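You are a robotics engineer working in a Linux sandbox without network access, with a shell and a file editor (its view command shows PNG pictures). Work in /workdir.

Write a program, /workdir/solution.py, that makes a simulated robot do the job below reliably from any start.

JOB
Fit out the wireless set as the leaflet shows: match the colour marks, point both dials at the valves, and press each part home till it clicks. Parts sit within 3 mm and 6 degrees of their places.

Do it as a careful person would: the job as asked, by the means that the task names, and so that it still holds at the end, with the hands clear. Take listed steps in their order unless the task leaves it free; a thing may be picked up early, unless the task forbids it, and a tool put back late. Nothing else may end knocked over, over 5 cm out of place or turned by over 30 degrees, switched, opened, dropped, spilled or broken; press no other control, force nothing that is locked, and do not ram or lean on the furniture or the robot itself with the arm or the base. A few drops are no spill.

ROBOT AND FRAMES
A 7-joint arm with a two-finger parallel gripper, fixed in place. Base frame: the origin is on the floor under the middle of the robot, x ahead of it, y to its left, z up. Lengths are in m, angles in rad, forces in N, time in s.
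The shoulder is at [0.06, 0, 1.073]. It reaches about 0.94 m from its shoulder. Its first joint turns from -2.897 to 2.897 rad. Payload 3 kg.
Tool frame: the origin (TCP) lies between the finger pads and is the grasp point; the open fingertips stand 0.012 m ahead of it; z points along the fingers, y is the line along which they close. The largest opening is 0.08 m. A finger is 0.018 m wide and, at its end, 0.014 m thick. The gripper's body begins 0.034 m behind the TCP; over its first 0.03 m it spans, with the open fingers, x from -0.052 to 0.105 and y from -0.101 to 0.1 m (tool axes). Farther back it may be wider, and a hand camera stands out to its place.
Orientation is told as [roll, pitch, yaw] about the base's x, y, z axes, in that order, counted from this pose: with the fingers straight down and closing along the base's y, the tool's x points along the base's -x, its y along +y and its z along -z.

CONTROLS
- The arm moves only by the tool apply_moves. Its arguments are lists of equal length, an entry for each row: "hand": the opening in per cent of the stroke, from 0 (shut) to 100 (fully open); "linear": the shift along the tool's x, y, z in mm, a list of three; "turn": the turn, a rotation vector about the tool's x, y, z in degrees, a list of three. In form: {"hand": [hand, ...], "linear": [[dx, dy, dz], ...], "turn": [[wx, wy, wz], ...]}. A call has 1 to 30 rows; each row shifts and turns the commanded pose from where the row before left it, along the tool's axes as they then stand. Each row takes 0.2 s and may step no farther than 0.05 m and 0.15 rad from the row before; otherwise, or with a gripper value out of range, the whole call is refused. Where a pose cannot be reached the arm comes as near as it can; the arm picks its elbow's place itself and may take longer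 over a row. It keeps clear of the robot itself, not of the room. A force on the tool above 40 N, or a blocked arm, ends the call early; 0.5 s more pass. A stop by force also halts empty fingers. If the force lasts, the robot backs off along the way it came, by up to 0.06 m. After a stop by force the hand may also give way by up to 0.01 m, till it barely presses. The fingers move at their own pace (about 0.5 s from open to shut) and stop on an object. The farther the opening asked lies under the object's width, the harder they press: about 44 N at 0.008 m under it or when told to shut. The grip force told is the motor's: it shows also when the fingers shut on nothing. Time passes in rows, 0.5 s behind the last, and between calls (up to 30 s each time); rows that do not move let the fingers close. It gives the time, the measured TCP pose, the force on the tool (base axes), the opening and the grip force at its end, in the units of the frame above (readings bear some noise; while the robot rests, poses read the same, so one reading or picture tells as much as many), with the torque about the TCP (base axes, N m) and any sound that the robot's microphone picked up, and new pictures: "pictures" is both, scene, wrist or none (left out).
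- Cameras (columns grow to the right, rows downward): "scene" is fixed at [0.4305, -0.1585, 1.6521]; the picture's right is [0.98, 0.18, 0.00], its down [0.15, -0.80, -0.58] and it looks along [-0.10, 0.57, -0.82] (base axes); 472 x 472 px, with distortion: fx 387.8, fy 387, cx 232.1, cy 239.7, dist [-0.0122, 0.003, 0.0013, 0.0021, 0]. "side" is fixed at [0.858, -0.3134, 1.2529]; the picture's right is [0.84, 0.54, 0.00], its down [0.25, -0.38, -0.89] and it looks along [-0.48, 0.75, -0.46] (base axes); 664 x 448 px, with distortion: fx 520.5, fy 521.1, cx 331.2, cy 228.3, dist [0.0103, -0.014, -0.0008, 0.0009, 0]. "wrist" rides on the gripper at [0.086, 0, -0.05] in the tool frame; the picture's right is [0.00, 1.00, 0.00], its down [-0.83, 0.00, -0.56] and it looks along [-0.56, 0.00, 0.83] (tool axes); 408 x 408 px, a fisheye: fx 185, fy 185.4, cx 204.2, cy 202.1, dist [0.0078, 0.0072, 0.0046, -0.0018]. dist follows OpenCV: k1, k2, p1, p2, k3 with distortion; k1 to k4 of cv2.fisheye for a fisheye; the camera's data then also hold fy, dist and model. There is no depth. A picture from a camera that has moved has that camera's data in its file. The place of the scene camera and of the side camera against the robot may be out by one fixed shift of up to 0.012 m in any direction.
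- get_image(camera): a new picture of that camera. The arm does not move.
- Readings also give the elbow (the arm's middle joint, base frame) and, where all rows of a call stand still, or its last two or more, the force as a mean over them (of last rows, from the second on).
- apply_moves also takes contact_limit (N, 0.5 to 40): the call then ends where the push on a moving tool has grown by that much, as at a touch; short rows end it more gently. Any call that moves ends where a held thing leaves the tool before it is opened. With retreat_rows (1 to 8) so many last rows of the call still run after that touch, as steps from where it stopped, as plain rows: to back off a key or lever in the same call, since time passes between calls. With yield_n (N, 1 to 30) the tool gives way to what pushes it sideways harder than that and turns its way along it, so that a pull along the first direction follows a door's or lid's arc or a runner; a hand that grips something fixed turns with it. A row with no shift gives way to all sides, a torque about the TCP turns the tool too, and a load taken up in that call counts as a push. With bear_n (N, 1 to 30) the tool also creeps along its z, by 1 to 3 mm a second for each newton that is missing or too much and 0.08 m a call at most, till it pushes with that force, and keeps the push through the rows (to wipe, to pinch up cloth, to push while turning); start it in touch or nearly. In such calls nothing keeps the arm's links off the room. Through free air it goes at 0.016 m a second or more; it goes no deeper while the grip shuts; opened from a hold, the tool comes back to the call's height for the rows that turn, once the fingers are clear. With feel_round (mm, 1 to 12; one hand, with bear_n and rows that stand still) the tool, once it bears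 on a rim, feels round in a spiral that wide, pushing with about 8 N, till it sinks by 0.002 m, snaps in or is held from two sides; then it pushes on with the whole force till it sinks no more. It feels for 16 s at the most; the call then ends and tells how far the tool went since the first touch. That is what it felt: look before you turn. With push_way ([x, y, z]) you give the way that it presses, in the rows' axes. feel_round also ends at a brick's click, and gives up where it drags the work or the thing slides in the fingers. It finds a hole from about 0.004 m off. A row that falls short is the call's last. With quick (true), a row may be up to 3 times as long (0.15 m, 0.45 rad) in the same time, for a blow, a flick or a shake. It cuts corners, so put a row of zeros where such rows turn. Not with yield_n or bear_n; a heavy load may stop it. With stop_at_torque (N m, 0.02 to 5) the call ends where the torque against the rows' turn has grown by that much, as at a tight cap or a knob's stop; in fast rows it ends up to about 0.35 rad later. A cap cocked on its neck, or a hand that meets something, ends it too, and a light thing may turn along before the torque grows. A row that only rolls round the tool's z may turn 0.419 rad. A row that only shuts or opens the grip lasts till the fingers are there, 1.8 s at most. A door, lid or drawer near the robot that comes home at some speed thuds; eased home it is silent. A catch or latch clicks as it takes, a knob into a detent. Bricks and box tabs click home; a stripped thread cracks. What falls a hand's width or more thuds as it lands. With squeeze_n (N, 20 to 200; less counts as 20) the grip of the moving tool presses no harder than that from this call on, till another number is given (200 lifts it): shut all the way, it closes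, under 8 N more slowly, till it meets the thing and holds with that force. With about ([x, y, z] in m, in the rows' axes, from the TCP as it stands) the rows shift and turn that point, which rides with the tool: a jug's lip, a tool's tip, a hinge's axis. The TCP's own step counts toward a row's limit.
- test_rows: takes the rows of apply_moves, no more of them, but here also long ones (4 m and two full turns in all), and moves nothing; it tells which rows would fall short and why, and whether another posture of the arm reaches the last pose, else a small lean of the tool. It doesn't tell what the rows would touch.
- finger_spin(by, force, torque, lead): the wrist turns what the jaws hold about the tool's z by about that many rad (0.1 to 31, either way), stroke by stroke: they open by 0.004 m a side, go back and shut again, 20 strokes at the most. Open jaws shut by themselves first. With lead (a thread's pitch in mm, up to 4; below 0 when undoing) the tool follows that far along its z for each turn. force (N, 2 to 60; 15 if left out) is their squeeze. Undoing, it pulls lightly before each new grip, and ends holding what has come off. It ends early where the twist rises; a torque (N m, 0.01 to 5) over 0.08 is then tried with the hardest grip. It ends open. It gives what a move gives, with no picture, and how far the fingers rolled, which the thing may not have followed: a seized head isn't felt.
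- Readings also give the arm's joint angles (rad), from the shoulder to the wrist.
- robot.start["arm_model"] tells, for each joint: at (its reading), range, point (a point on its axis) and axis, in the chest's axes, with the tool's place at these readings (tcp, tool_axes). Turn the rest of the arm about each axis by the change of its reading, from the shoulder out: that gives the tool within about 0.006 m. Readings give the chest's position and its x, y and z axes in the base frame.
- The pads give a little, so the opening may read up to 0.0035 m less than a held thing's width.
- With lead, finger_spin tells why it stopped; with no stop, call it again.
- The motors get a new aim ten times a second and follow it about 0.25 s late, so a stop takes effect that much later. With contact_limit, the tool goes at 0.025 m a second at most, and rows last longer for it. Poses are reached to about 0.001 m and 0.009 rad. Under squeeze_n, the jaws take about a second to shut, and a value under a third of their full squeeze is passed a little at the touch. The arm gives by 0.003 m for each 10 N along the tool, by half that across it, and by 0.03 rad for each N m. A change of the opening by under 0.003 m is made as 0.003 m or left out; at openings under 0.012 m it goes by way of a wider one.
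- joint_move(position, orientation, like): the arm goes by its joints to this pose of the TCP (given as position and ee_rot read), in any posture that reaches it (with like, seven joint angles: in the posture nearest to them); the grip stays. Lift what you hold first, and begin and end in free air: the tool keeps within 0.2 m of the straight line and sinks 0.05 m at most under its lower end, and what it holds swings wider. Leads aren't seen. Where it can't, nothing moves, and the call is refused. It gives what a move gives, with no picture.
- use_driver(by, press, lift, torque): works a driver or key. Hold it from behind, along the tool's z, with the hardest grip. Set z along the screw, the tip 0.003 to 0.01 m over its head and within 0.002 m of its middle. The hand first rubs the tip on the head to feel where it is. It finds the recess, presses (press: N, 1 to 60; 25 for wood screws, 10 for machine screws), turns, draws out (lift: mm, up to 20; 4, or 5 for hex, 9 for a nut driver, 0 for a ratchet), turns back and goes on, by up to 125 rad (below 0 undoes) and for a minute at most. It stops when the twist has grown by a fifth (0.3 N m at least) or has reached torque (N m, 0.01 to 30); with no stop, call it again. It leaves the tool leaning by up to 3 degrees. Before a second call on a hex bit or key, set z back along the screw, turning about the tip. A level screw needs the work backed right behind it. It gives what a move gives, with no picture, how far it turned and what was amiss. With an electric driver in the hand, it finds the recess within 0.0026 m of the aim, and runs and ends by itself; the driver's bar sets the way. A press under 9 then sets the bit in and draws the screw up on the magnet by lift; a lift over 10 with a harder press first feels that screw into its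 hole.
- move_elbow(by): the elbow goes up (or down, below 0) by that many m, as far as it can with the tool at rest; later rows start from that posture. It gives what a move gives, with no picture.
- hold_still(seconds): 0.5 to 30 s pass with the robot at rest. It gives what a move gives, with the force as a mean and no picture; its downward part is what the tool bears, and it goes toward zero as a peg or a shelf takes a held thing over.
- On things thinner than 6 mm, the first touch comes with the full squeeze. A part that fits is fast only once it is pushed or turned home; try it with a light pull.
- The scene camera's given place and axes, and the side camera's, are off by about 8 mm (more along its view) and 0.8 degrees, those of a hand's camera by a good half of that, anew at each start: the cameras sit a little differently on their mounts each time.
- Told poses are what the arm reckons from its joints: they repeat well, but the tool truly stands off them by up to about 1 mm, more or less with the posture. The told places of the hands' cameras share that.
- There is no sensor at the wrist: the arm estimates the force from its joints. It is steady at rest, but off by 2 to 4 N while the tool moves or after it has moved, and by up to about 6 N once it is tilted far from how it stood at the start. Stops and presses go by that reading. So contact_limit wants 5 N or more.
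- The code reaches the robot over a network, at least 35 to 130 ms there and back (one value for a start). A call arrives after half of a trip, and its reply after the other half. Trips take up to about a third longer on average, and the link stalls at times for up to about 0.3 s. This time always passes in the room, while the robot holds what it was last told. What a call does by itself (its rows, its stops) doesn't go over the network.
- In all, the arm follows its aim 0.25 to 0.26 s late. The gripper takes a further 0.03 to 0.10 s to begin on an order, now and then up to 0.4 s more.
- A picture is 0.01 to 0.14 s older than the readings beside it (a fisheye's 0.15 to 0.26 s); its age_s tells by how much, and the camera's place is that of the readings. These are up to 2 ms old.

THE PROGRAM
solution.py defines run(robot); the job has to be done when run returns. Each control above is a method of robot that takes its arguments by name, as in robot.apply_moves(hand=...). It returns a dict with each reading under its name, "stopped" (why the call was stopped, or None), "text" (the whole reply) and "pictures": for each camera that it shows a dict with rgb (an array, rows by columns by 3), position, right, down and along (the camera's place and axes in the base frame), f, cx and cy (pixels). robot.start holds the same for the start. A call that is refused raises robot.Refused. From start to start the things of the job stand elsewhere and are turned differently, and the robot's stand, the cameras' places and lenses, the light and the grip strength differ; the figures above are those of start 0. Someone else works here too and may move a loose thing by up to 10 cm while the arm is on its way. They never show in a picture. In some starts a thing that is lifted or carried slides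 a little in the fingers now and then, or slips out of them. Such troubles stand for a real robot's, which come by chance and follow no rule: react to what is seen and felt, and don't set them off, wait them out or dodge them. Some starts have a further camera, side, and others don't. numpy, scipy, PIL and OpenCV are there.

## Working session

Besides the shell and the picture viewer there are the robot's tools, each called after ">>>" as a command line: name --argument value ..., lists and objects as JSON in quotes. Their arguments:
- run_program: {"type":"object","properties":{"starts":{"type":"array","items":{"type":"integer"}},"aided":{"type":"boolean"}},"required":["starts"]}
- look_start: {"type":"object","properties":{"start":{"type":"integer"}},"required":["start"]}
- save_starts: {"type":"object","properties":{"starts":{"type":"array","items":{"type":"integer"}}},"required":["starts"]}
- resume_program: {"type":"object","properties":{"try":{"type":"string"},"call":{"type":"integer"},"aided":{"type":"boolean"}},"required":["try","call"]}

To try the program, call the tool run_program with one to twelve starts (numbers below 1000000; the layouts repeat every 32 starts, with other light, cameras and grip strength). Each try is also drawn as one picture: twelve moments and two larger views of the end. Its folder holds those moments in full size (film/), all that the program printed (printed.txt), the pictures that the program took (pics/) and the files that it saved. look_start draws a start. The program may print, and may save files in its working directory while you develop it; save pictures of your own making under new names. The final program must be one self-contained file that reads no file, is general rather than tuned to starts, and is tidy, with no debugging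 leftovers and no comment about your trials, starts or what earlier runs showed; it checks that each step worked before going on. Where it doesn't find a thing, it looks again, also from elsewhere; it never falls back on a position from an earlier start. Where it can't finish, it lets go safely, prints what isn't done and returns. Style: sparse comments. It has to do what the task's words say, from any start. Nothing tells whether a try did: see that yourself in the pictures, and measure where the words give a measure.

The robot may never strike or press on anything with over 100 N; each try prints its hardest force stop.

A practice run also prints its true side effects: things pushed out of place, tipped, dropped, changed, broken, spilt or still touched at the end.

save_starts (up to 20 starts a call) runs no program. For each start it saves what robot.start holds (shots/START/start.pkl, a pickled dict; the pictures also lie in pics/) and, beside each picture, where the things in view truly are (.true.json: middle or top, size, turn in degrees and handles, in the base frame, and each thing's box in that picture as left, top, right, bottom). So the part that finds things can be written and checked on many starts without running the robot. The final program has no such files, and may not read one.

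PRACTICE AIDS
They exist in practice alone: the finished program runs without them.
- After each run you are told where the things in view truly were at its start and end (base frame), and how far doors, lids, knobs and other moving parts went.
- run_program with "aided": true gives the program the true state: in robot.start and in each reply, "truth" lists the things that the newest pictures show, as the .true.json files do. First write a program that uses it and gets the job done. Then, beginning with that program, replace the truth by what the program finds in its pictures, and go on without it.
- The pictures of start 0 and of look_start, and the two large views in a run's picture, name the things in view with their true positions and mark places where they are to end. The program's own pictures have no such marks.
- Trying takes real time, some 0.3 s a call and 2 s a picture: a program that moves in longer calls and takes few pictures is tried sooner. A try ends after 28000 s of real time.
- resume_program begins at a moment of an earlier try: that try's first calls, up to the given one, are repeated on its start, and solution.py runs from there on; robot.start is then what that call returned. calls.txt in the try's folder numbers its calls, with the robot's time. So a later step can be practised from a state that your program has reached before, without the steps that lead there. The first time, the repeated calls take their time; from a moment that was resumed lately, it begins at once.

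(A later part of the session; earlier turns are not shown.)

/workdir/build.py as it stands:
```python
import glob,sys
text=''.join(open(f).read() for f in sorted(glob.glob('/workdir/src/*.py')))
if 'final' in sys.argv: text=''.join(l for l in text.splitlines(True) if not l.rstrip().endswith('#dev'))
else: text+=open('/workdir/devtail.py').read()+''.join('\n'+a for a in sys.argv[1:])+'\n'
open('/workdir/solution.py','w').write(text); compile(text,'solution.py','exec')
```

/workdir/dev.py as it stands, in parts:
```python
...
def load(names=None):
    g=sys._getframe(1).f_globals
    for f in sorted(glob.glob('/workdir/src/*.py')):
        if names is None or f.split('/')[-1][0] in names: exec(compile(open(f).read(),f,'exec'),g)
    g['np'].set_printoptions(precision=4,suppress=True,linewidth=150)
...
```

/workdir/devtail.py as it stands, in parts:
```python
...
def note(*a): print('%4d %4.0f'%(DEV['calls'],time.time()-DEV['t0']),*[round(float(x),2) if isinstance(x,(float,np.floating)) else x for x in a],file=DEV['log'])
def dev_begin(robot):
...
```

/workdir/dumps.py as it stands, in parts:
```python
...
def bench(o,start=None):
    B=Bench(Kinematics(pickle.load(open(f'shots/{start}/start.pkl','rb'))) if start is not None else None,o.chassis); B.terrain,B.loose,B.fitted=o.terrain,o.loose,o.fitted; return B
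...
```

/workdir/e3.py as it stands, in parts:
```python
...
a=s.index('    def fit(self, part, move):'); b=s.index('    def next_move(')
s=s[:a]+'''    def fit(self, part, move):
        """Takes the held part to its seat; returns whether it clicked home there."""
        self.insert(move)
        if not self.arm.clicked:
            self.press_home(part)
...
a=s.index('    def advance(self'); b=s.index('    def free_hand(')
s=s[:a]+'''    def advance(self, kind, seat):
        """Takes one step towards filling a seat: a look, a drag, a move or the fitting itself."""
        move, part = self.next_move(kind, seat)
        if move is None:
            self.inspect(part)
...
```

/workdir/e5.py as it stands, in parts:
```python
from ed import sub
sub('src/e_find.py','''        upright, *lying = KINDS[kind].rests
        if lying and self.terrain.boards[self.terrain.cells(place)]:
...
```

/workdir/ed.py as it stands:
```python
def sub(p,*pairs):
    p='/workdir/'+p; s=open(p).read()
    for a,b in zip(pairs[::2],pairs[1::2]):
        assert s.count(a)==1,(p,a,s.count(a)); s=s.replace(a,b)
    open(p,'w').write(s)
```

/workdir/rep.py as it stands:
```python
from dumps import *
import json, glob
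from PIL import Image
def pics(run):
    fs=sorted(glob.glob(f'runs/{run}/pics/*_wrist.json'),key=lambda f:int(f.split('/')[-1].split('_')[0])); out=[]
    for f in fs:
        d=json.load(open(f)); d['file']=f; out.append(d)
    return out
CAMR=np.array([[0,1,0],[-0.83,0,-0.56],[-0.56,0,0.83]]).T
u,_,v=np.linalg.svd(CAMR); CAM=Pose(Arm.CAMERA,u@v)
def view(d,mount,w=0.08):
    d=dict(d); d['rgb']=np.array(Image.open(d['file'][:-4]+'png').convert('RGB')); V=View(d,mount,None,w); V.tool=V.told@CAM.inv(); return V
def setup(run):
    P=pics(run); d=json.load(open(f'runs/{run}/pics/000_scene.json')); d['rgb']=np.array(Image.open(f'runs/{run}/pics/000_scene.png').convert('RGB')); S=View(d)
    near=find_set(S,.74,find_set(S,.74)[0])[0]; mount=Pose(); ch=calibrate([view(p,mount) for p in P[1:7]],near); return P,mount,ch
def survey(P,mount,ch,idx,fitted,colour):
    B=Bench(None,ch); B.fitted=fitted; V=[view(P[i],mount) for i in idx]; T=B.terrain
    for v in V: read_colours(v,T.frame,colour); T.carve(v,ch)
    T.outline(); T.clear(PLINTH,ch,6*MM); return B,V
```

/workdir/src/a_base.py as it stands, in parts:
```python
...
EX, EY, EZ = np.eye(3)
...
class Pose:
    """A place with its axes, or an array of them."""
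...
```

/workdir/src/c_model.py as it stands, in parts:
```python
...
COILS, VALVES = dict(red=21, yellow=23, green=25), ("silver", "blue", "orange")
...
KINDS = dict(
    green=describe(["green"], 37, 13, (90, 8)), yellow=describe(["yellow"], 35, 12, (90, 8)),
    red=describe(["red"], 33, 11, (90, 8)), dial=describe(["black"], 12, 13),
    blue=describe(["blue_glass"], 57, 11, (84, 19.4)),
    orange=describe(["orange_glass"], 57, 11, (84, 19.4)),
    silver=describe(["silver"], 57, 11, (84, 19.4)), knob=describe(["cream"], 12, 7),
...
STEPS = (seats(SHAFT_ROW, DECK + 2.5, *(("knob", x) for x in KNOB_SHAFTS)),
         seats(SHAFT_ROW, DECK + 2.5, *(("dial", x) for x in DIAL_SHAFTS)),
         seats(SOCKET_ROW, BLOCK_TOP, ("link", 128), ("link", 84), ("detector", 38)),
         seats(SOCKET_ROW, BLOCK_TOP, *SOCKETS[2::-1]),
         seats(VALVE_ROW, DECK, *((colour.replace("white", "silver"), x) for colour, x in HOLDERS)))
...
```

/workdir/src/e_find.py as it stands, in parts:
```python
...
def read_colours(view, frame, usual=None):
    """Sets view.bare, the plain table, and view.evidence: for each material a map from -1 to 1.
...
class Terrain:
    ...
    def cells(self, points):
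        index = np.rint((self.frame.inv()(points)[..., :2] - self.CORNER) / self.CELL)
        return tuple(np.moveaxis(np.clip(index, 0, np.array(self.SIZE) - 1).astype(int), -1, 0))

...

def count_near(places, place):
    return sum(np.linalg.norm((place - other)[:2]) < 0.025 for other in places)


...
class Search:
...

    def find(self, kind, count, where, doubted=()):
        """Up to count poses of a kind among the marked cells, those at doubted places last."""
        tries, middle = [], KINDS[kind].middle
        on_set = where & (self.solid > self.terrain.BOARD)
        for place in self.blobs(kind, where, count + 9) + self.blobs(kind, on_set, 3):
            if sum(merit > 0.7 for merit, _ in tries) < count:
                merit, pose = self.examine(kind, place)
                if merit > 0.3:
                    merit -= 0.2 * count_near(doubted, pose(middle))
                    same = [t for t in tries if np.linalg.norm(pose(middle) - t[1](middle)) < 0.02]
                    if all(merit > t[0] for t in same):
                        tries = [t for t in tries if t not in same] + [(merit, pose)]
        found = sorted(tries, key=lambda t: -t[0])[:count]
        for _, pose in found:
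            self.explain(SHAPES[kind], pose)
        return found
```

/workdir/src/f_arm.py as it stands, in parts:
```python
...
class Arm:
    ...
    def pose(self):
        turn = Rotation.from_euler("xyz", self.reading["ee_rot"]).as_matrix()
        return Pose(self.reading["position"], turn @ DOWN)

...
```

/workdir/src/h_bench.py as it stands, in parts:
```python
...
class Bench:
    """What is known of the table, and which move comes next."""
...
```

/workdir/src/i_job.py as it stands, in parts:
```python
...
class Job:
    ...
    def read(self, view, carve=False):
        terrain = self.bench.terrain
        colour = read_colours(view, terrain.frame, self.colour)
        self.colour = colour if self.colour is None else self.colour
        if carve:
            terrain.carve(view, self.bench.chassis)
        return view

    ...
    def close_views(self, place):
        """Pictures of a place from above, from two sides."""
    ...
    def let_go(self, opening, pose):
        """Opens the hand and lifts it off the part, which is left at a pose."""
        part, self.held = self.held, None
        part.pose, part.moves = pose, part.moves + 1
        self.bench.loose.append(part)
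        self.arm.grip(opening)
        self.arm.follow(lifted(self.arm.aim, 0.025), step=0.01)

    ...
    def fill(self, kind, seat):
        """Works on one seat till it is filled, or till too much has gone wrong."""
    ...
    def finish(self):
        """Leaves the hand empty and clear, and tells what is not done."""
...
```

View /workdir/v/a.png

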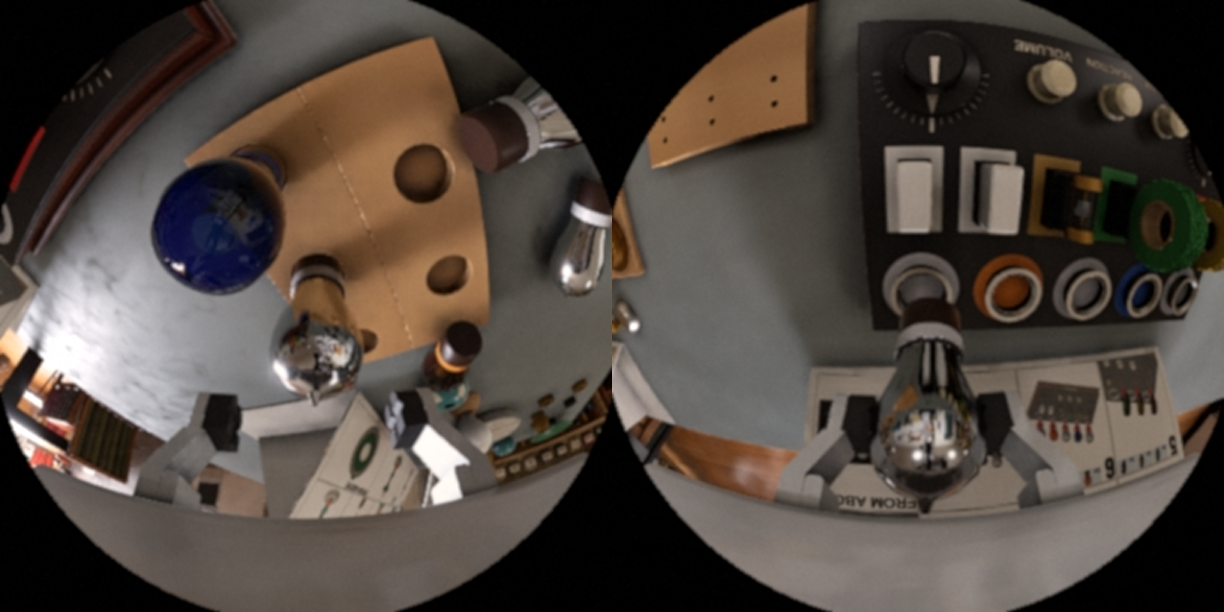

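```bash
cd /workdir && cp solution.py final_038.py && cp -r src src_038 && cat > solution.py <<'E'
def run(robot):
    r = robot.start
    print(r["text"][:700])
    r = robot.get_image(camera="wrist")
E
```

```text
(no output)
```

>>> resume_program --try "038_start104" --call 466 --aided true

```text
start 104: the program ran to its end; ended at 690 s after 1 calls; force stops 0; side effects: tsf valve2 is still touched; picture: runs/039_start104/film.png
truly, at the start (base frame, m): silver valve middle [0.447, 0.514, 0.758], turned 169.0 degrees; blue valve middle [0.624, 0.404, 0.791], turned -90.0 degrees; silver valve middle [0.624, 0.47, 0.791], turned -90.0 degrees; orange valve middle [0.563, 0.58, 0.764], turned 137.0 degrees; silver valve middle [0.486, 0.424, 0.763], turned -178.0 degrees; red coil middle [0.556, 0.032, 0.748], turned -152.0 degrees; yellow coil middle [0.748, -0.162, 0.748], turned 118.0 degrees; green coil middle [0.452, 0.064, 0.748], turned -140.0 degrees; crystal detector middle [0.437, 0.222, 0.748], turned 97.0 degrees; white link plug middle [0.641, -0.223, 0.748], turned -38.0 degrees; white link plug middle [0.469, -0.167, 0.748], turned 164.0 degrees; tuning dial middle [0.389, 0.281, 0.752], turned -10.0 degrees; tuning dial middle [0.466, 0.317, 0.752], turned -91.0 degrees; small cream knob middle [0.549, 0.318, 0.75], turned -106.0 degrees; small cream knob middle [0.727, -0.068, 0.75], turned -96.0 degrees; small cream knob middle [0.492, -0.101, 0.75], turned 131.0 degrees
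truly, at the end (base frame, m): silver valve middle [0.447, 0.514, 0.758], turned 169.0 degrees; blue valve middle [0.624, 0.404, 0.791], turned -90.0 degrees; silver valve middle [0.779, 0.057, 0.854], turned -153.0 degrees; orange valve middle [0.563, 0.58, 0.764], turned 137.0 degrees; silver valve middle [0.486, 0.424, 0.763], turned -179.0 degrees; red coil middle [0.714, 0.302, 0.815], turned -90.0 degrees; yellow coil middle [0.714, 0.248, 0.817], turned -91.0 degrees; green coil middle [0.714, 0.194, 0.819], turned -90.0 degrees; crystal detector middle [0.714, 0.142, 0.803], turned -90.0 degrees; white link plug middle [0.714, 0.052, 0.8], turned -90.0 degrees; white link plug middle [0.714, 0.096, 0.8], turned -90.0 degrees; tuning dial middle [0.642, 0.062, 0.794], turned -90.0 degrees; tuning dial middle [0.642, 0.298, 0.794], turned -91.0 degrees; small cream knob middle [0.642, 0.18, 0.793], turned -165.0 degrees; small cream knob middle [0.642, 0.23, 0.793], turned -25.0 degrees; small cream knob middle [0.642, 0.13, 0.793], turned -178.0 degrees
clock: 690.0
position: [0.7806, 0.0574, 0.8678]
ee_rot: [-0.045, -0.049, 0.004]
ft_force: [1.7, 1.1, -3.0]
torque: [-0.25, 0.27, -0.13]
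width: 0.0377
gripper_force: 38.9
joint angles: [0.112, 0.749, -0.03, 1.504, -0.038, 0.845, 0.113]
elbow: [0.334, 0.028, 1.2481]
joints allow a turn about the tool's z of: [2.269, -4.189]
chest position: [0.0002, -0.0002, 1.0732]
chest axes: [[1.0, 0.0, 0.0], [0.0, 1.0, 0.0], [0.0, 0.0, 1.0]]
```

>>> resume_program --try "038_start104" --call 461 --aided true

```text
start 104: the program ran to its end; ended at 686 s after 1 calls; force stops 0; side effects: tsf valve2 is still touched; picture: runs/040_start104/film.png
truly, at the start (base frame, m): silver valve middle [0.447, 0.514, 0.758], turned 169.0 degrees; blue valve middle [0.624, 0.404, 0.791], turned -90.0 degrees; silver valve middle [0.624, 0.47, 0.791], turned -90.0 degrees; orange valve middle [0.563, 0.58, 0.764], turned 137.0 degrees; silver valve middle [0.486, 0.424, 0.763], turned -178.0 degrees; red coil middle [0.556, 0.032, 0.748], turned -152.0 degrees; yellow coil middle [0.748, -0.162, 0.748], turned 118.0 degrees; green coil middle [0.452, 0.064, 0.748], turned -140.0 degrees; crystal detector middle [0.437, 0.222, 0.748], turned 97.0 degrees; white link plug middle [0.641, -0.223, 0.748], turned -38.0 degrees; white link plug middle [0.469, -0.167, 0.748], turned 164.0 degrees; tuning dial middle [0.389, 0.281, 0.752], turned -10.0 degrees; tuning dial middle [0.466, 0.317, 0.752], turned -91.0 degrees; small cream knob middle [0.549, 0.318, 0.75], turned -106.0 degrees; small cream knob middle [0.727, -0.068, 0.75], turned -96.0 degrees; small cream knob middle [0.492, -0.101, 0.75], turned 131.0 degrees
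truly, at the end (base frame, m): silver valve middle [0.447, 0.514, 0.758], turned 169.0 degrees; blue valve middle [0.624, 0.404, 0.791], turned -90.0 degrees; silver valve middle [0.779, 0.056, 0.834], turned -153.0 degrees; orange valve middle [0.563, 0.58, 0.764], turned 137.0 degrees; silver valve middle [0.486, 0.424, 0.763], turned -179.0 degrees; red coil middle [0.714, 0.302, 0.815], turned -90.0 degrees; yellow coil middle [0.714, 0.248, 0.817], turned -91.0 degrees; green coil middle [0.714, 0.194, 0.819], turned -90.0 degrees; crystal detector middle [0.714, 0.142, 0.803], turned -90.0 degrees; white link plug middle [0.714, 0.052, 0.8], turned -90.0 degrees; white link plug middle [0.714, 0.096, 0.8], turned -90.0 degrees; tuning dial middle [0.642, 0.062, 0.794], turned -90.0 degrees; tuning dial middle [0.642, 0.298, 0.794], turned -91.0 degrees; small cream knob middle [0.642, 0.18, 0.793], turned -165.0 degrees; small cream knob middle [0.642, 0.23, 0.793], turned -25.0 degrees; small cream knob middle [0.642, 0.13, 0.793], turned -178.0 degrees
clock: 685.8
position: [0.7805, 0.0561, 0.8475]
ee_rot: [-0.044, -0.065, 0.004]
ft_force: [6.1, 3.1, 15.3]
torque: [-0.42, 0.17, -0.12]
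width: 0.0377
gripper_force: 39.0
joint angles: [0.11, 0.775, -0.031, 1.518, -0.04, 0.787, 0.113]
elbow: [0.339, 0.028, 1.2411]
joints allow a turn about the tool's z of: [2.269, -4.189]
chest position: [-0.0, -0.0002, 1.0732]
chest axes: [[1.0, 0.0, 0.0002], [0.0, 1.0, 0.0], [-0.0002, 0.0, 1.0]]
```

```bash
cd /workdir && grep -n "doubted\|count_near\|close_views" src/*.py && python3 - <<'E'
from ed import sub
sub('src/e_find.py',
'''def count_near(places, place):
    return sum(np.linalg.norm((place - other)[:2]) < 0.025 for other in places)
''','''def hints_at(hints, place):
    """The weights of what speaks for or against a part being at a place."""
    return [weight for other, weight in hints if np.linalg.norm((place - other)[:2]) < 0.025]
''',
'''where, doubted=()):
        """Up to count poses of a kind among the marked cells, those at doubted places last."""''',
'''where, hints=()):
        """Up to count poses of a kind among the marked cells, with their merits."""''',
'merit -= 0.2 * count_near(doubted, pose(middle))','merit += sum(hints_at(hints, pose(middle)))')
E
sed -n '/def close_views/,/def recheck/p' src/i_job.py; grep -n -A8 "def put_down" src/i_job.py
```

```text
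src/e_find.py:153:def count_near(places, place):
src/e_find.py:380:    def find(self, kind, count, where, doubted=()):
src/e_find.py:381:        """Up to count poses of a kind among the marked cells, those at doubted places last."""
src/e_find.py:388:                    merit -= 0.2 * count_near(doubted, pose(middle))
src/i_job.py:65:        self.doubted, self.troubles = {kind: [] for kind in KINDS}, 0
src/i_job.py:170:                found = search.find(kind, wanted[kind], where, self.doubted[kind])
src/i_job.py:183:    def close_views(self, place):
src/i_job.py:204:        views = self.close_views(part.middle)
src/i_job.py:214:        leeway = 0.05 * min(count_near(self.doubted[kind], part.middle), 2)  # nothing better was found
src/i_job.py:224:                self.doubted[kind].append(part.middle)
    def close_views(self, place):
        """Pictures of a place from above, from two sides."""
        side, yaw, tilt = combinations(range(7), range(0, 360, 30), (-20, 0, 20, 35))
        R, at, views = lean(yaw, tilt), side * np.pi / 3, []
        sights = unit(np.c_[np.cos(at), np.sin(at), 0 * at] * 0.6 * (side[:, None] > 0) + EZ)
        tools = Pose(place + 0.175 * sights - R @ Arm.CAMERA, R)
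        seen = -np.einsum("ni,nij->nj", sights, R)
        costs = self.bench.room().costs(tools.shifted(-0.015 * EZ), 0.08, {0: 0})[0] + 0.7 * (side > 0)
        costs[(seen @ Arm.SIGHT < 0.78) | (seen[:, 0] < -0.6)] = np.inf
        for _ in range(2):
            i = (costs - (R * self.arm.aim.R).sum((1, 2)) / 4).argmin()
            if np.isfinite(costs[i]):
                self.travel(tools[i])
                self.arm.grip(0.08)
                views.append(self.read(self.arm.look(), carve=True))
                costs += 10 * np.maximum(sights @ sights[i] - 0.8, 0) ** 0.5
        return views

    def inspect(self, part):
        """Looks closely at a part, and around it if it is not there."""
        terrain, kind = self.bench.terrain, part.kind
        views = self.close_views(part.middle)
        if not views:
            part.inspected = True
            return
        search = self.search(views, part)
        merit, pose = search.examine(kind, part.middle)
        if merit < 0.55:
            gap = np.linalg.norm(terrain.places - terrain.frame.inv()(part.middle)[:2], axis=2)
            found = self.search(views, part).find(kind, 1, (gap < 0.13) & terrain.table)
            merit, pose = max([(merit, pose), *found], key=lambda find: find[0])
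        leeway = 0.05 * min(count_near(self.doubted[kind], part.middle), 2)  # nothing better was found
        prior, fits = stiffness((2, 2, 0.15), (0.3, 0.3, 3)), [(0, None)]
        if merit > 0.42 - leeway:
            fits.append(search.confirm(kind, pose, prior))
        if len(fits) > 1 or merit > 0.2 and part.merit > 0.55:
            fits.append(search.confirm(kind, part.pose, prior))
        share, pose = max(fits, key=lambda fit: fit[0])
        dev_seen("inspect", self, part, (merit, share), pose, views) #dev
        if share < 0.46 - leeway:
            if part.merit < 0.55:
                self.doubted[kind].append(part.middle)
            self.bench.loose.remove(part)
            raise Trouble("a part is not where it was seen")
        moved = np.linalg.norm(pose(KINDS[kind].middle) - part.middle)
        part.pose, part.merit, part.inspected = levelled(kind, pose), max(merit, 0.6), moved < 0.04
        terrain.clear(part.shape, part.pose, 0.008)

    def recheck(self, part):
307:    def put_down(self, move):
308-        self.travel(move.end.shifted(0.02 * EZ))
309-        self.arm.touch_down(move.end, 0.008)
310-        note("put", (self.arm.pose.p - move.end.p) / MM, self.arm.force) #dev
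311-        self.let_go(move.release, move.goal)
312-
313-    def put_aside(self):
314-        """Lays what the hand holds on an open spot."""
315-        part, room = self.held, self.bench.room()
```

>>> save_starts --starts '[104]'

```text
shots/104: start.pkl, pics/000_scene.true.json, pics/000_wrist.true.json, pics/000_side.true.json
```

```bash
cd /workdir && python3 - <<'E'
from ed import sub
sub('src/i_job.py',
'self.doubted, self.troubles =','self.hints, self.troubles =',
'where, self.doubted[kind])','where, self.hints[kind])',
'''    def close_views(self, place):
        """Pictures of a place from above, from two sides."""
''','''    def close_views(self, place, aslant):
        """Two pictures of a place: from above and a little aside, or both aslant."""
        slant, distance, aside = (1.0, 0.21, -1.5) if aslant else (0.6, 0.175, 0.7)
''',
'0 * at] * 0.6 * (side[:, None] > 0) + EZ)','0 * at] * slant * (side[:, None] > 0) + EZ)',
'place + 0.175 * sights','place + distance * sights',
'''0.08, {0: 0})[0] + 0.7 * (side > 0)
''','''0.08, {0: 0})[0]
        costs += aside * (side > 0)
''',
'''        views = self.close_views(part.middle)
''','''        hints = hints_at(self.hints[kind], part.middle)
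        # A valve that stands on the bare table mirrors it, and hides its own base from above.
        standing = kind in VALVES and part.pose.R[2, 2] > 0.9 and not terrain.boards[
            terrain.cells(part.middle)]
        views = self.close_views(part.middle, standing or sum(hint < 0 for hint in hints) % 2)
''',
'leeway = 0.05 * min(count_near(self.doubted[kind], part.middle), 2)  # nothing better was found',
'leeway = 0.05 * min(len(hints), 2)',
'self.doubted[kind].append(part.middle)','self.hints[kind].append((part.middle, -0.07 if merit > 0.3 else -0.2))',
'''        self.let_go(move.release, move.goal)
''','''        self.hints[self.held.kind].append((move.goal(KINDS[self.held.kind].middle), 0.15))
        self.let_go(move.release, move.goal)
''')
E
cat > t78.py <<'E'
from rep import *
P,mount,ch=setup('038_start104'); col=read_colours(view(P[7],mount),ch)
pickle.dump(dict(ch=(ch.p.copy(),ch.R.copy()),mount=(mount.p.copy(),mount.R.copy()),col=col),open('s104.pkl','wb'))
E
python3 t78.py; python3 build.py; cat >> solution.py <<'E'

def run(robot):
    dev_begin(robot); first=pickle.load(open('/workdir/shots/104/start.pkl','rb')); d=pickle.load(open('/workdir/s104.pkl','rb'))
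    for k in ('arm_model','chest position','chest axes'): robot.start[k]=first[k]
    job=Job(robot); job.bench=Bench(job.kinematics,Pose(*d['ch'])); job.arm.mount=Pose(*d['mount']); job.colour=d['col']
    allp=sum(STEPS,[]); job.bench.fitted=allp[:11]+allp[12:]
    try:
        job.survey(); job.fill(*allp[11]); job.finish()
    except Abort: print('abort')
    except Exception: traceback.print_exc(file=sys.stdout)
E
sed -n 728,736p runs/038_start104/calls.txt
```

```text
728 1203.9 s apply_moves
729 1204.7 s apply_moves
730 1208.5 s joint_move
731 1211.9 s joint_move
732 1212.8 s apply_moves
733 1214.5 s joint_move
734 1215.3 s apply_moves
735 1215.4 s get_image
736 1218.0 s joint_move
```

>>> resume_program --try "038_start104" --call 735 --aided true

```text
start 104: the program ran to its end; ended at 1387 s after 108 calls; force stops 1, the hardest at 40 N; side effects: none; picture: runs/042_start104/film.png
truly, at the start (base frame, m): silver valve middle [0.447, 0.514, 0.758], turned 169.0 degrees; blue valve middle [0.624, 0.404, 0.791], turned -90.0 degrees; silver valve middle [0.624, 0.47, 0.791], turned -90.0 degrees; orange valve middle [0.563, 0.58, 0.764], turned 137.0 degrees; silver valve middle [0.486, 0.424, 0.763], turned -178.0 degrees; red coil middle [0.556, 0.032, 0.748], turned -152.0 degrees; yellow coil middle [0.748, -0.162, 0.748], turned 118.0 degrees; green coil middle [0.452, 0.064, 0.748], turned -140.0 degrees; crystal detector middle [0.437, 0.222, 0.748], turned 97.0 degrees; white link plug middle [0.641, -0.223, 0.748], turned -38.0 degrees; white link plug middle [0.469, -0.167, 0.748], turned 164.0 degrees; tuning dial middle [0.389, 0.281, 0.752], turned -10.0 degrees; tuning dial middle [0.466, 0.317, 0.752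], turned -91.0 degrees; small cream knob middle [0.549, 0.318, 0.75], turned -106.0 degrees; small cream knob middle [0.727, -0.068, 0.75], turned -96.0 degrees; small cream knob middle [0.492, -0.101, 0.75], turned 131.0 degrees
truly, at the end (base frame, m): silver valve middle [0.781, 0.057, 0.824], turned -156.0 degrees; blue valve middle [0.782, 0.24, 0.824], turned 47.0 degrees; silver valve middle [0.78, 0.304, 0.824], turned 150.0 degrees; orange valve middle [0.78, 0.118, 0.824], turned -147.0 degrees; silver valve middle [0.78, 0.18, 0.824], turned 166.0 degrees; red coil middle [0.714, 0.302, 0.815], turned -90.0 degrees; yellow coil middle [0.714, 0.248, 0.817], turned -91.0 degrees; green coil middle [0.714, 0.194, 0.819], turned -90.0 degrees; crystal detector middle [0.714, 0.142, 0.803], turned -90.0 degrees; white link plug middle [0.714, 0.052, 0.8], turned -90.0 degrees; white link plug middle [0.714, 0.096, 0.8], turned -90.0 degrees; tuning dial middle [0.642, 0.062, 0.794], turned -90.0 degrees; tuning dial middle [0.642, 0.298, 0.794], turned -91.0 degrees; small cream knob middle [0.642, 0.18, 0.793], turned -165.0 degrees; small cream knob middle [0.642, 0.23, 0.793], turned -25.0 degrees; small cream knob middle [0.642, 0.13, 0.793], turned -178.0 degrees
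While fitting the silver valve: a part is not where it was seen
All parts clicked home.
```

```bash
cd /workdir && cut -c1-220 runs/042_start104/log.txt; ls runs/042_start104/; python3 -c "
import cv2,glob,numpy as np
f=sorted(glob.glob('runs/042_start104/m*.png')); cv2.imwrite('v/a.png',np.hstack([cv2.imread(x) for x in f[:4]]))"
```

```text
  30   39 relocate 0.73 [-0.  -0.1  0. ] [-0. -0.  0.]
  30   56 survey 10 sil(96,97)47
  33   80 travel 5
  36   97 inspect silver NONE
  36   97 TROUBLE a part is not where it was seen
  36  100 travel 5
  68  149 relocate 0.74 [-0.3 -0.3  0. ] [-0. -0. -0.]
  68  169 survey 10 sil(-113,-188)45
  68  170 PLAN fit silver [-113. -188.   59.] -> [-124.   71.] c0.0 (az129 ln15 cam+15) (az-135 ln15 cam+15)
  74  208 inspect silver 0.52 0.75 moved [-0.1 -0.1 -0.2] 0.09 ERR [-0.2 -0.3  2. ] tilt 0/0
  74  210 PLAN fit silver [-113. -188.   58.] -> [-124.   71.] c0.0 (az118 ln15 cam+15) (az-135 ln15 cam+15)
  78  222 recheck silver 0.65 0.65 moved [-0.2  0.3 -0. ] 0.11 ERR [-0.4  0.1  2. ] tilt 0/0
  81  228 gripped 38.5 40.0 [ 0.1 -0.   0.4] [0.3 0.7 1.5]
  86  242 align silver 0.66 d [-0.2  0.  -0.2] [ 0.  -0.1  0. ] set 0.7 [-0.   0.1 -0. ] model ERR [-0.3  0.3  1.3] tilt 0/0 fit ERR [-0.5  0.4  1.5] tilt 0/0
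  89  256 press 9.99 [-1.1 -0.4  6.4] [-0.1  0.3  3.1] 
  90  259 press 9.99 [-1.8 -0.6  8.2] [-0.1  0.3  5.2] 
  91  261 press 9.49 [-0.9 -0.8 12. ] [0.1 0.3 6.2] 
  91  261 try 5.99 [-0.9 -0.8 12. ]
  91  261 over [-0.3  0.1  6. ]
  92  264 press 8.39 [-3.9 -0.3 17. ] [ 0.5  0.8 10.1] [0.4 0.5]
  93  267   >> None ['heard: snap'] [-4.4  0.3 15.6] w 38.5
  93  267 press 4.59 [-4.4  0.3 15.6] [ 0.8  1.  11.3] [0.3 0.2]
 108  298 review kno 0.89 [-0.4 -0.1  0.5] kno 0.86 [-0.7  0.1  0.3] kno 0.81 [-0.4  0.2  0.2] dia 0.71 [ 0.   0.7 -0.1] ptr -3 dia 0.74 [-0.4 -0.2  0.6] ptr 3 lin 0.92 [ 0.3  0.3 -0.4] lin 0.91 [ 0.   0.2 -0.3] det 0.69
 108  298 DONE 16 troubles 1
calls.txt
d0030_survey.pkl
d0036_inspect.pkl
d0068_survey.pkl
d0074_inspect.pkl
d0078_recheck.pkl
d0086_align.pkl
d0108_review.pkl
film
film.png
log.txt
m0036_inspect.png
m0074_inspect.png
m0078_recheck.png
m0086_align.png
pics
printed.txt
solution.py
```

View /workdir/v/a.png

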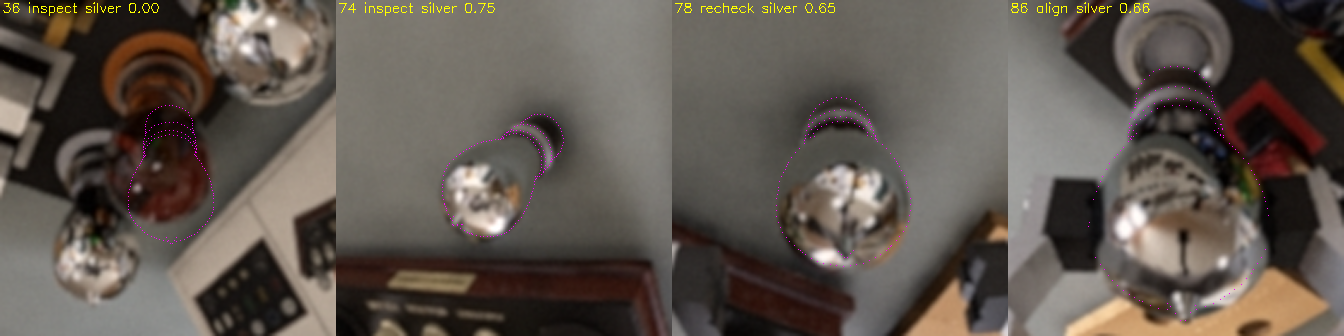

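```bash
cd /workdir && python3 - <<'E'
from ed import sub
sub('src/i_job.py',
'''        # A valve that stands on the bare table mirrors it, and hides its own base from above.
        standing = kind in VALVES and part.pose.R[2, 2] > 0.9 and not terrain.boards[
            terrain.cells(part.middle)]
        views = self.close_views(part.middle, standing or sum(hint < 0 for hint in hints) % 2)
''','''        misses, on_board = sum(hint < 0 for hint in hints), terrain.boards[terrain.cells(part.middle)]
        # A valve that stands on the bare table mirrors it, and hides its own base from above.
        standing = kind in VALVES and part.pose.R[2, 2] > 0.9 and not on_board
        views = self.close_views(part.middle, aslant=standing or misses % 2)
''')
E
python3 build.py final && python3 -c "import ast;ast.parse(open('solution.py').read())" && awk 'length>104' solution.py | wc -l && diff final_038.py solution.py; grep -c "dev_\|note(\|pickle\|open(" solution.py
```

```text
0
808,809c808,810
< def count_near(places, place):
<     return sum(np.linalg.norm((place - other)[:2]) < 0.025 for other in places)
---
> def hints_at(hints, place):
>     """The weights of what speaks for or against a part being at a place."""
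>     return [weight for other, weight in hints if np.linalg.norm((place - other)[:2]) < 0.025]
1035,1036c1036,1037
<     def find(self, kind, count, where, doubted=()):
<         """Up to count poses of a kind among the marked cells, those at doubted places last."""
---
>     def find(self, kind, count, where, hints=()):
>         """Up to count poses of a kind among the marked cells, with their merits."""
1043c1044
<                     merit -= 0.2 * count_near(doubted, pose(middle))
---
>                     merit += sum(hints_at(hints, pose(middle)))
1803c1804
<         self.doubted, self.troubles = {kind: [] for kind in KINDS}, 0
---
>         self.hints, self.troubles = {kind: [] for kind in KINDS}, 0
1906c1907
<                 found = search.find(kind, wanted[kind], where, self.doubted[kind])
---
>                 found = search.find(kind, wanted[kind], where, self.hints[kind])
1918,1919c1919,1921
<     def close_views(self, place):
<         """Pictures of a place from above, from two sides."""
---
>     def close_views(self, place, aslant):
>         """Two pictures of a place: from above and a little aside, or both aslant."""
>         slant, distance, aside = (1.0, 0.21, -1.5) if aslant else (0.6, 0.175, 0.7)
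1922,1923c1924,1925
<         sights = unit(np.c_[np.cos(at), np.sin(at), 0 * at] * 0.6 * (side[:, None] > 0) + EZ)
<         tools = Pose(place + 0.175 * sights - R @ Arm.CAMERA, R)
---
>         sights = unit(np.c_[np.cos(at), np.sin(at), 0 * at] * slant * (side[:, None] > 0) + EZ)
>         tools = Pose(place + distance * sights - R @ Arm.CAMERA, R)
1925c1927,1928
<         costs = self.bench.room().costs(tools.shifted(-0.015 * EZ), 0.08, {0: 0})[0] + 0.7 * (side > 0)
---
>         costs = self.bench.room().costs(tools.shifted(-0.015 * EZ), 0.08, {0: 0})[0]
>         costs += aside * (side > 0)
1939c1942,1946
<         views = self.close_views(part.middle)
---
>         hints = hints_at(self.hints[kind], part.middle)
>         misses, on_board = sum(hint < 0 for hint in hints), terrain.boards[terrain.cells(part.middle)]
>         # A valve that stands on the bare table mirrors it, and hides its own base from above.
>         standing = kind in VALVES and part.pose.R[2, 2] > 0.9 and not on_board
>         views = self.close_views(part.middle, aslant=standing or misses % 2)
1949c1956
<         leeway = 0.05 * min(count_near(self.doubted[kind], part.middle), 2)  # nothing better was found
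---
>         leeway = 0.05 * min(len(hints), 2)
1958c1965
<                 self.doubted[kind].append(part.middle)
---
>                 self.hints[kind].append((part.middle, -0.07 if merit > 0.3 else -0.2))
2037a2045
>         self.hints[self.held.kind].append((move.goal(KINDS[self.held.kind].middle), 0.15))
0
```

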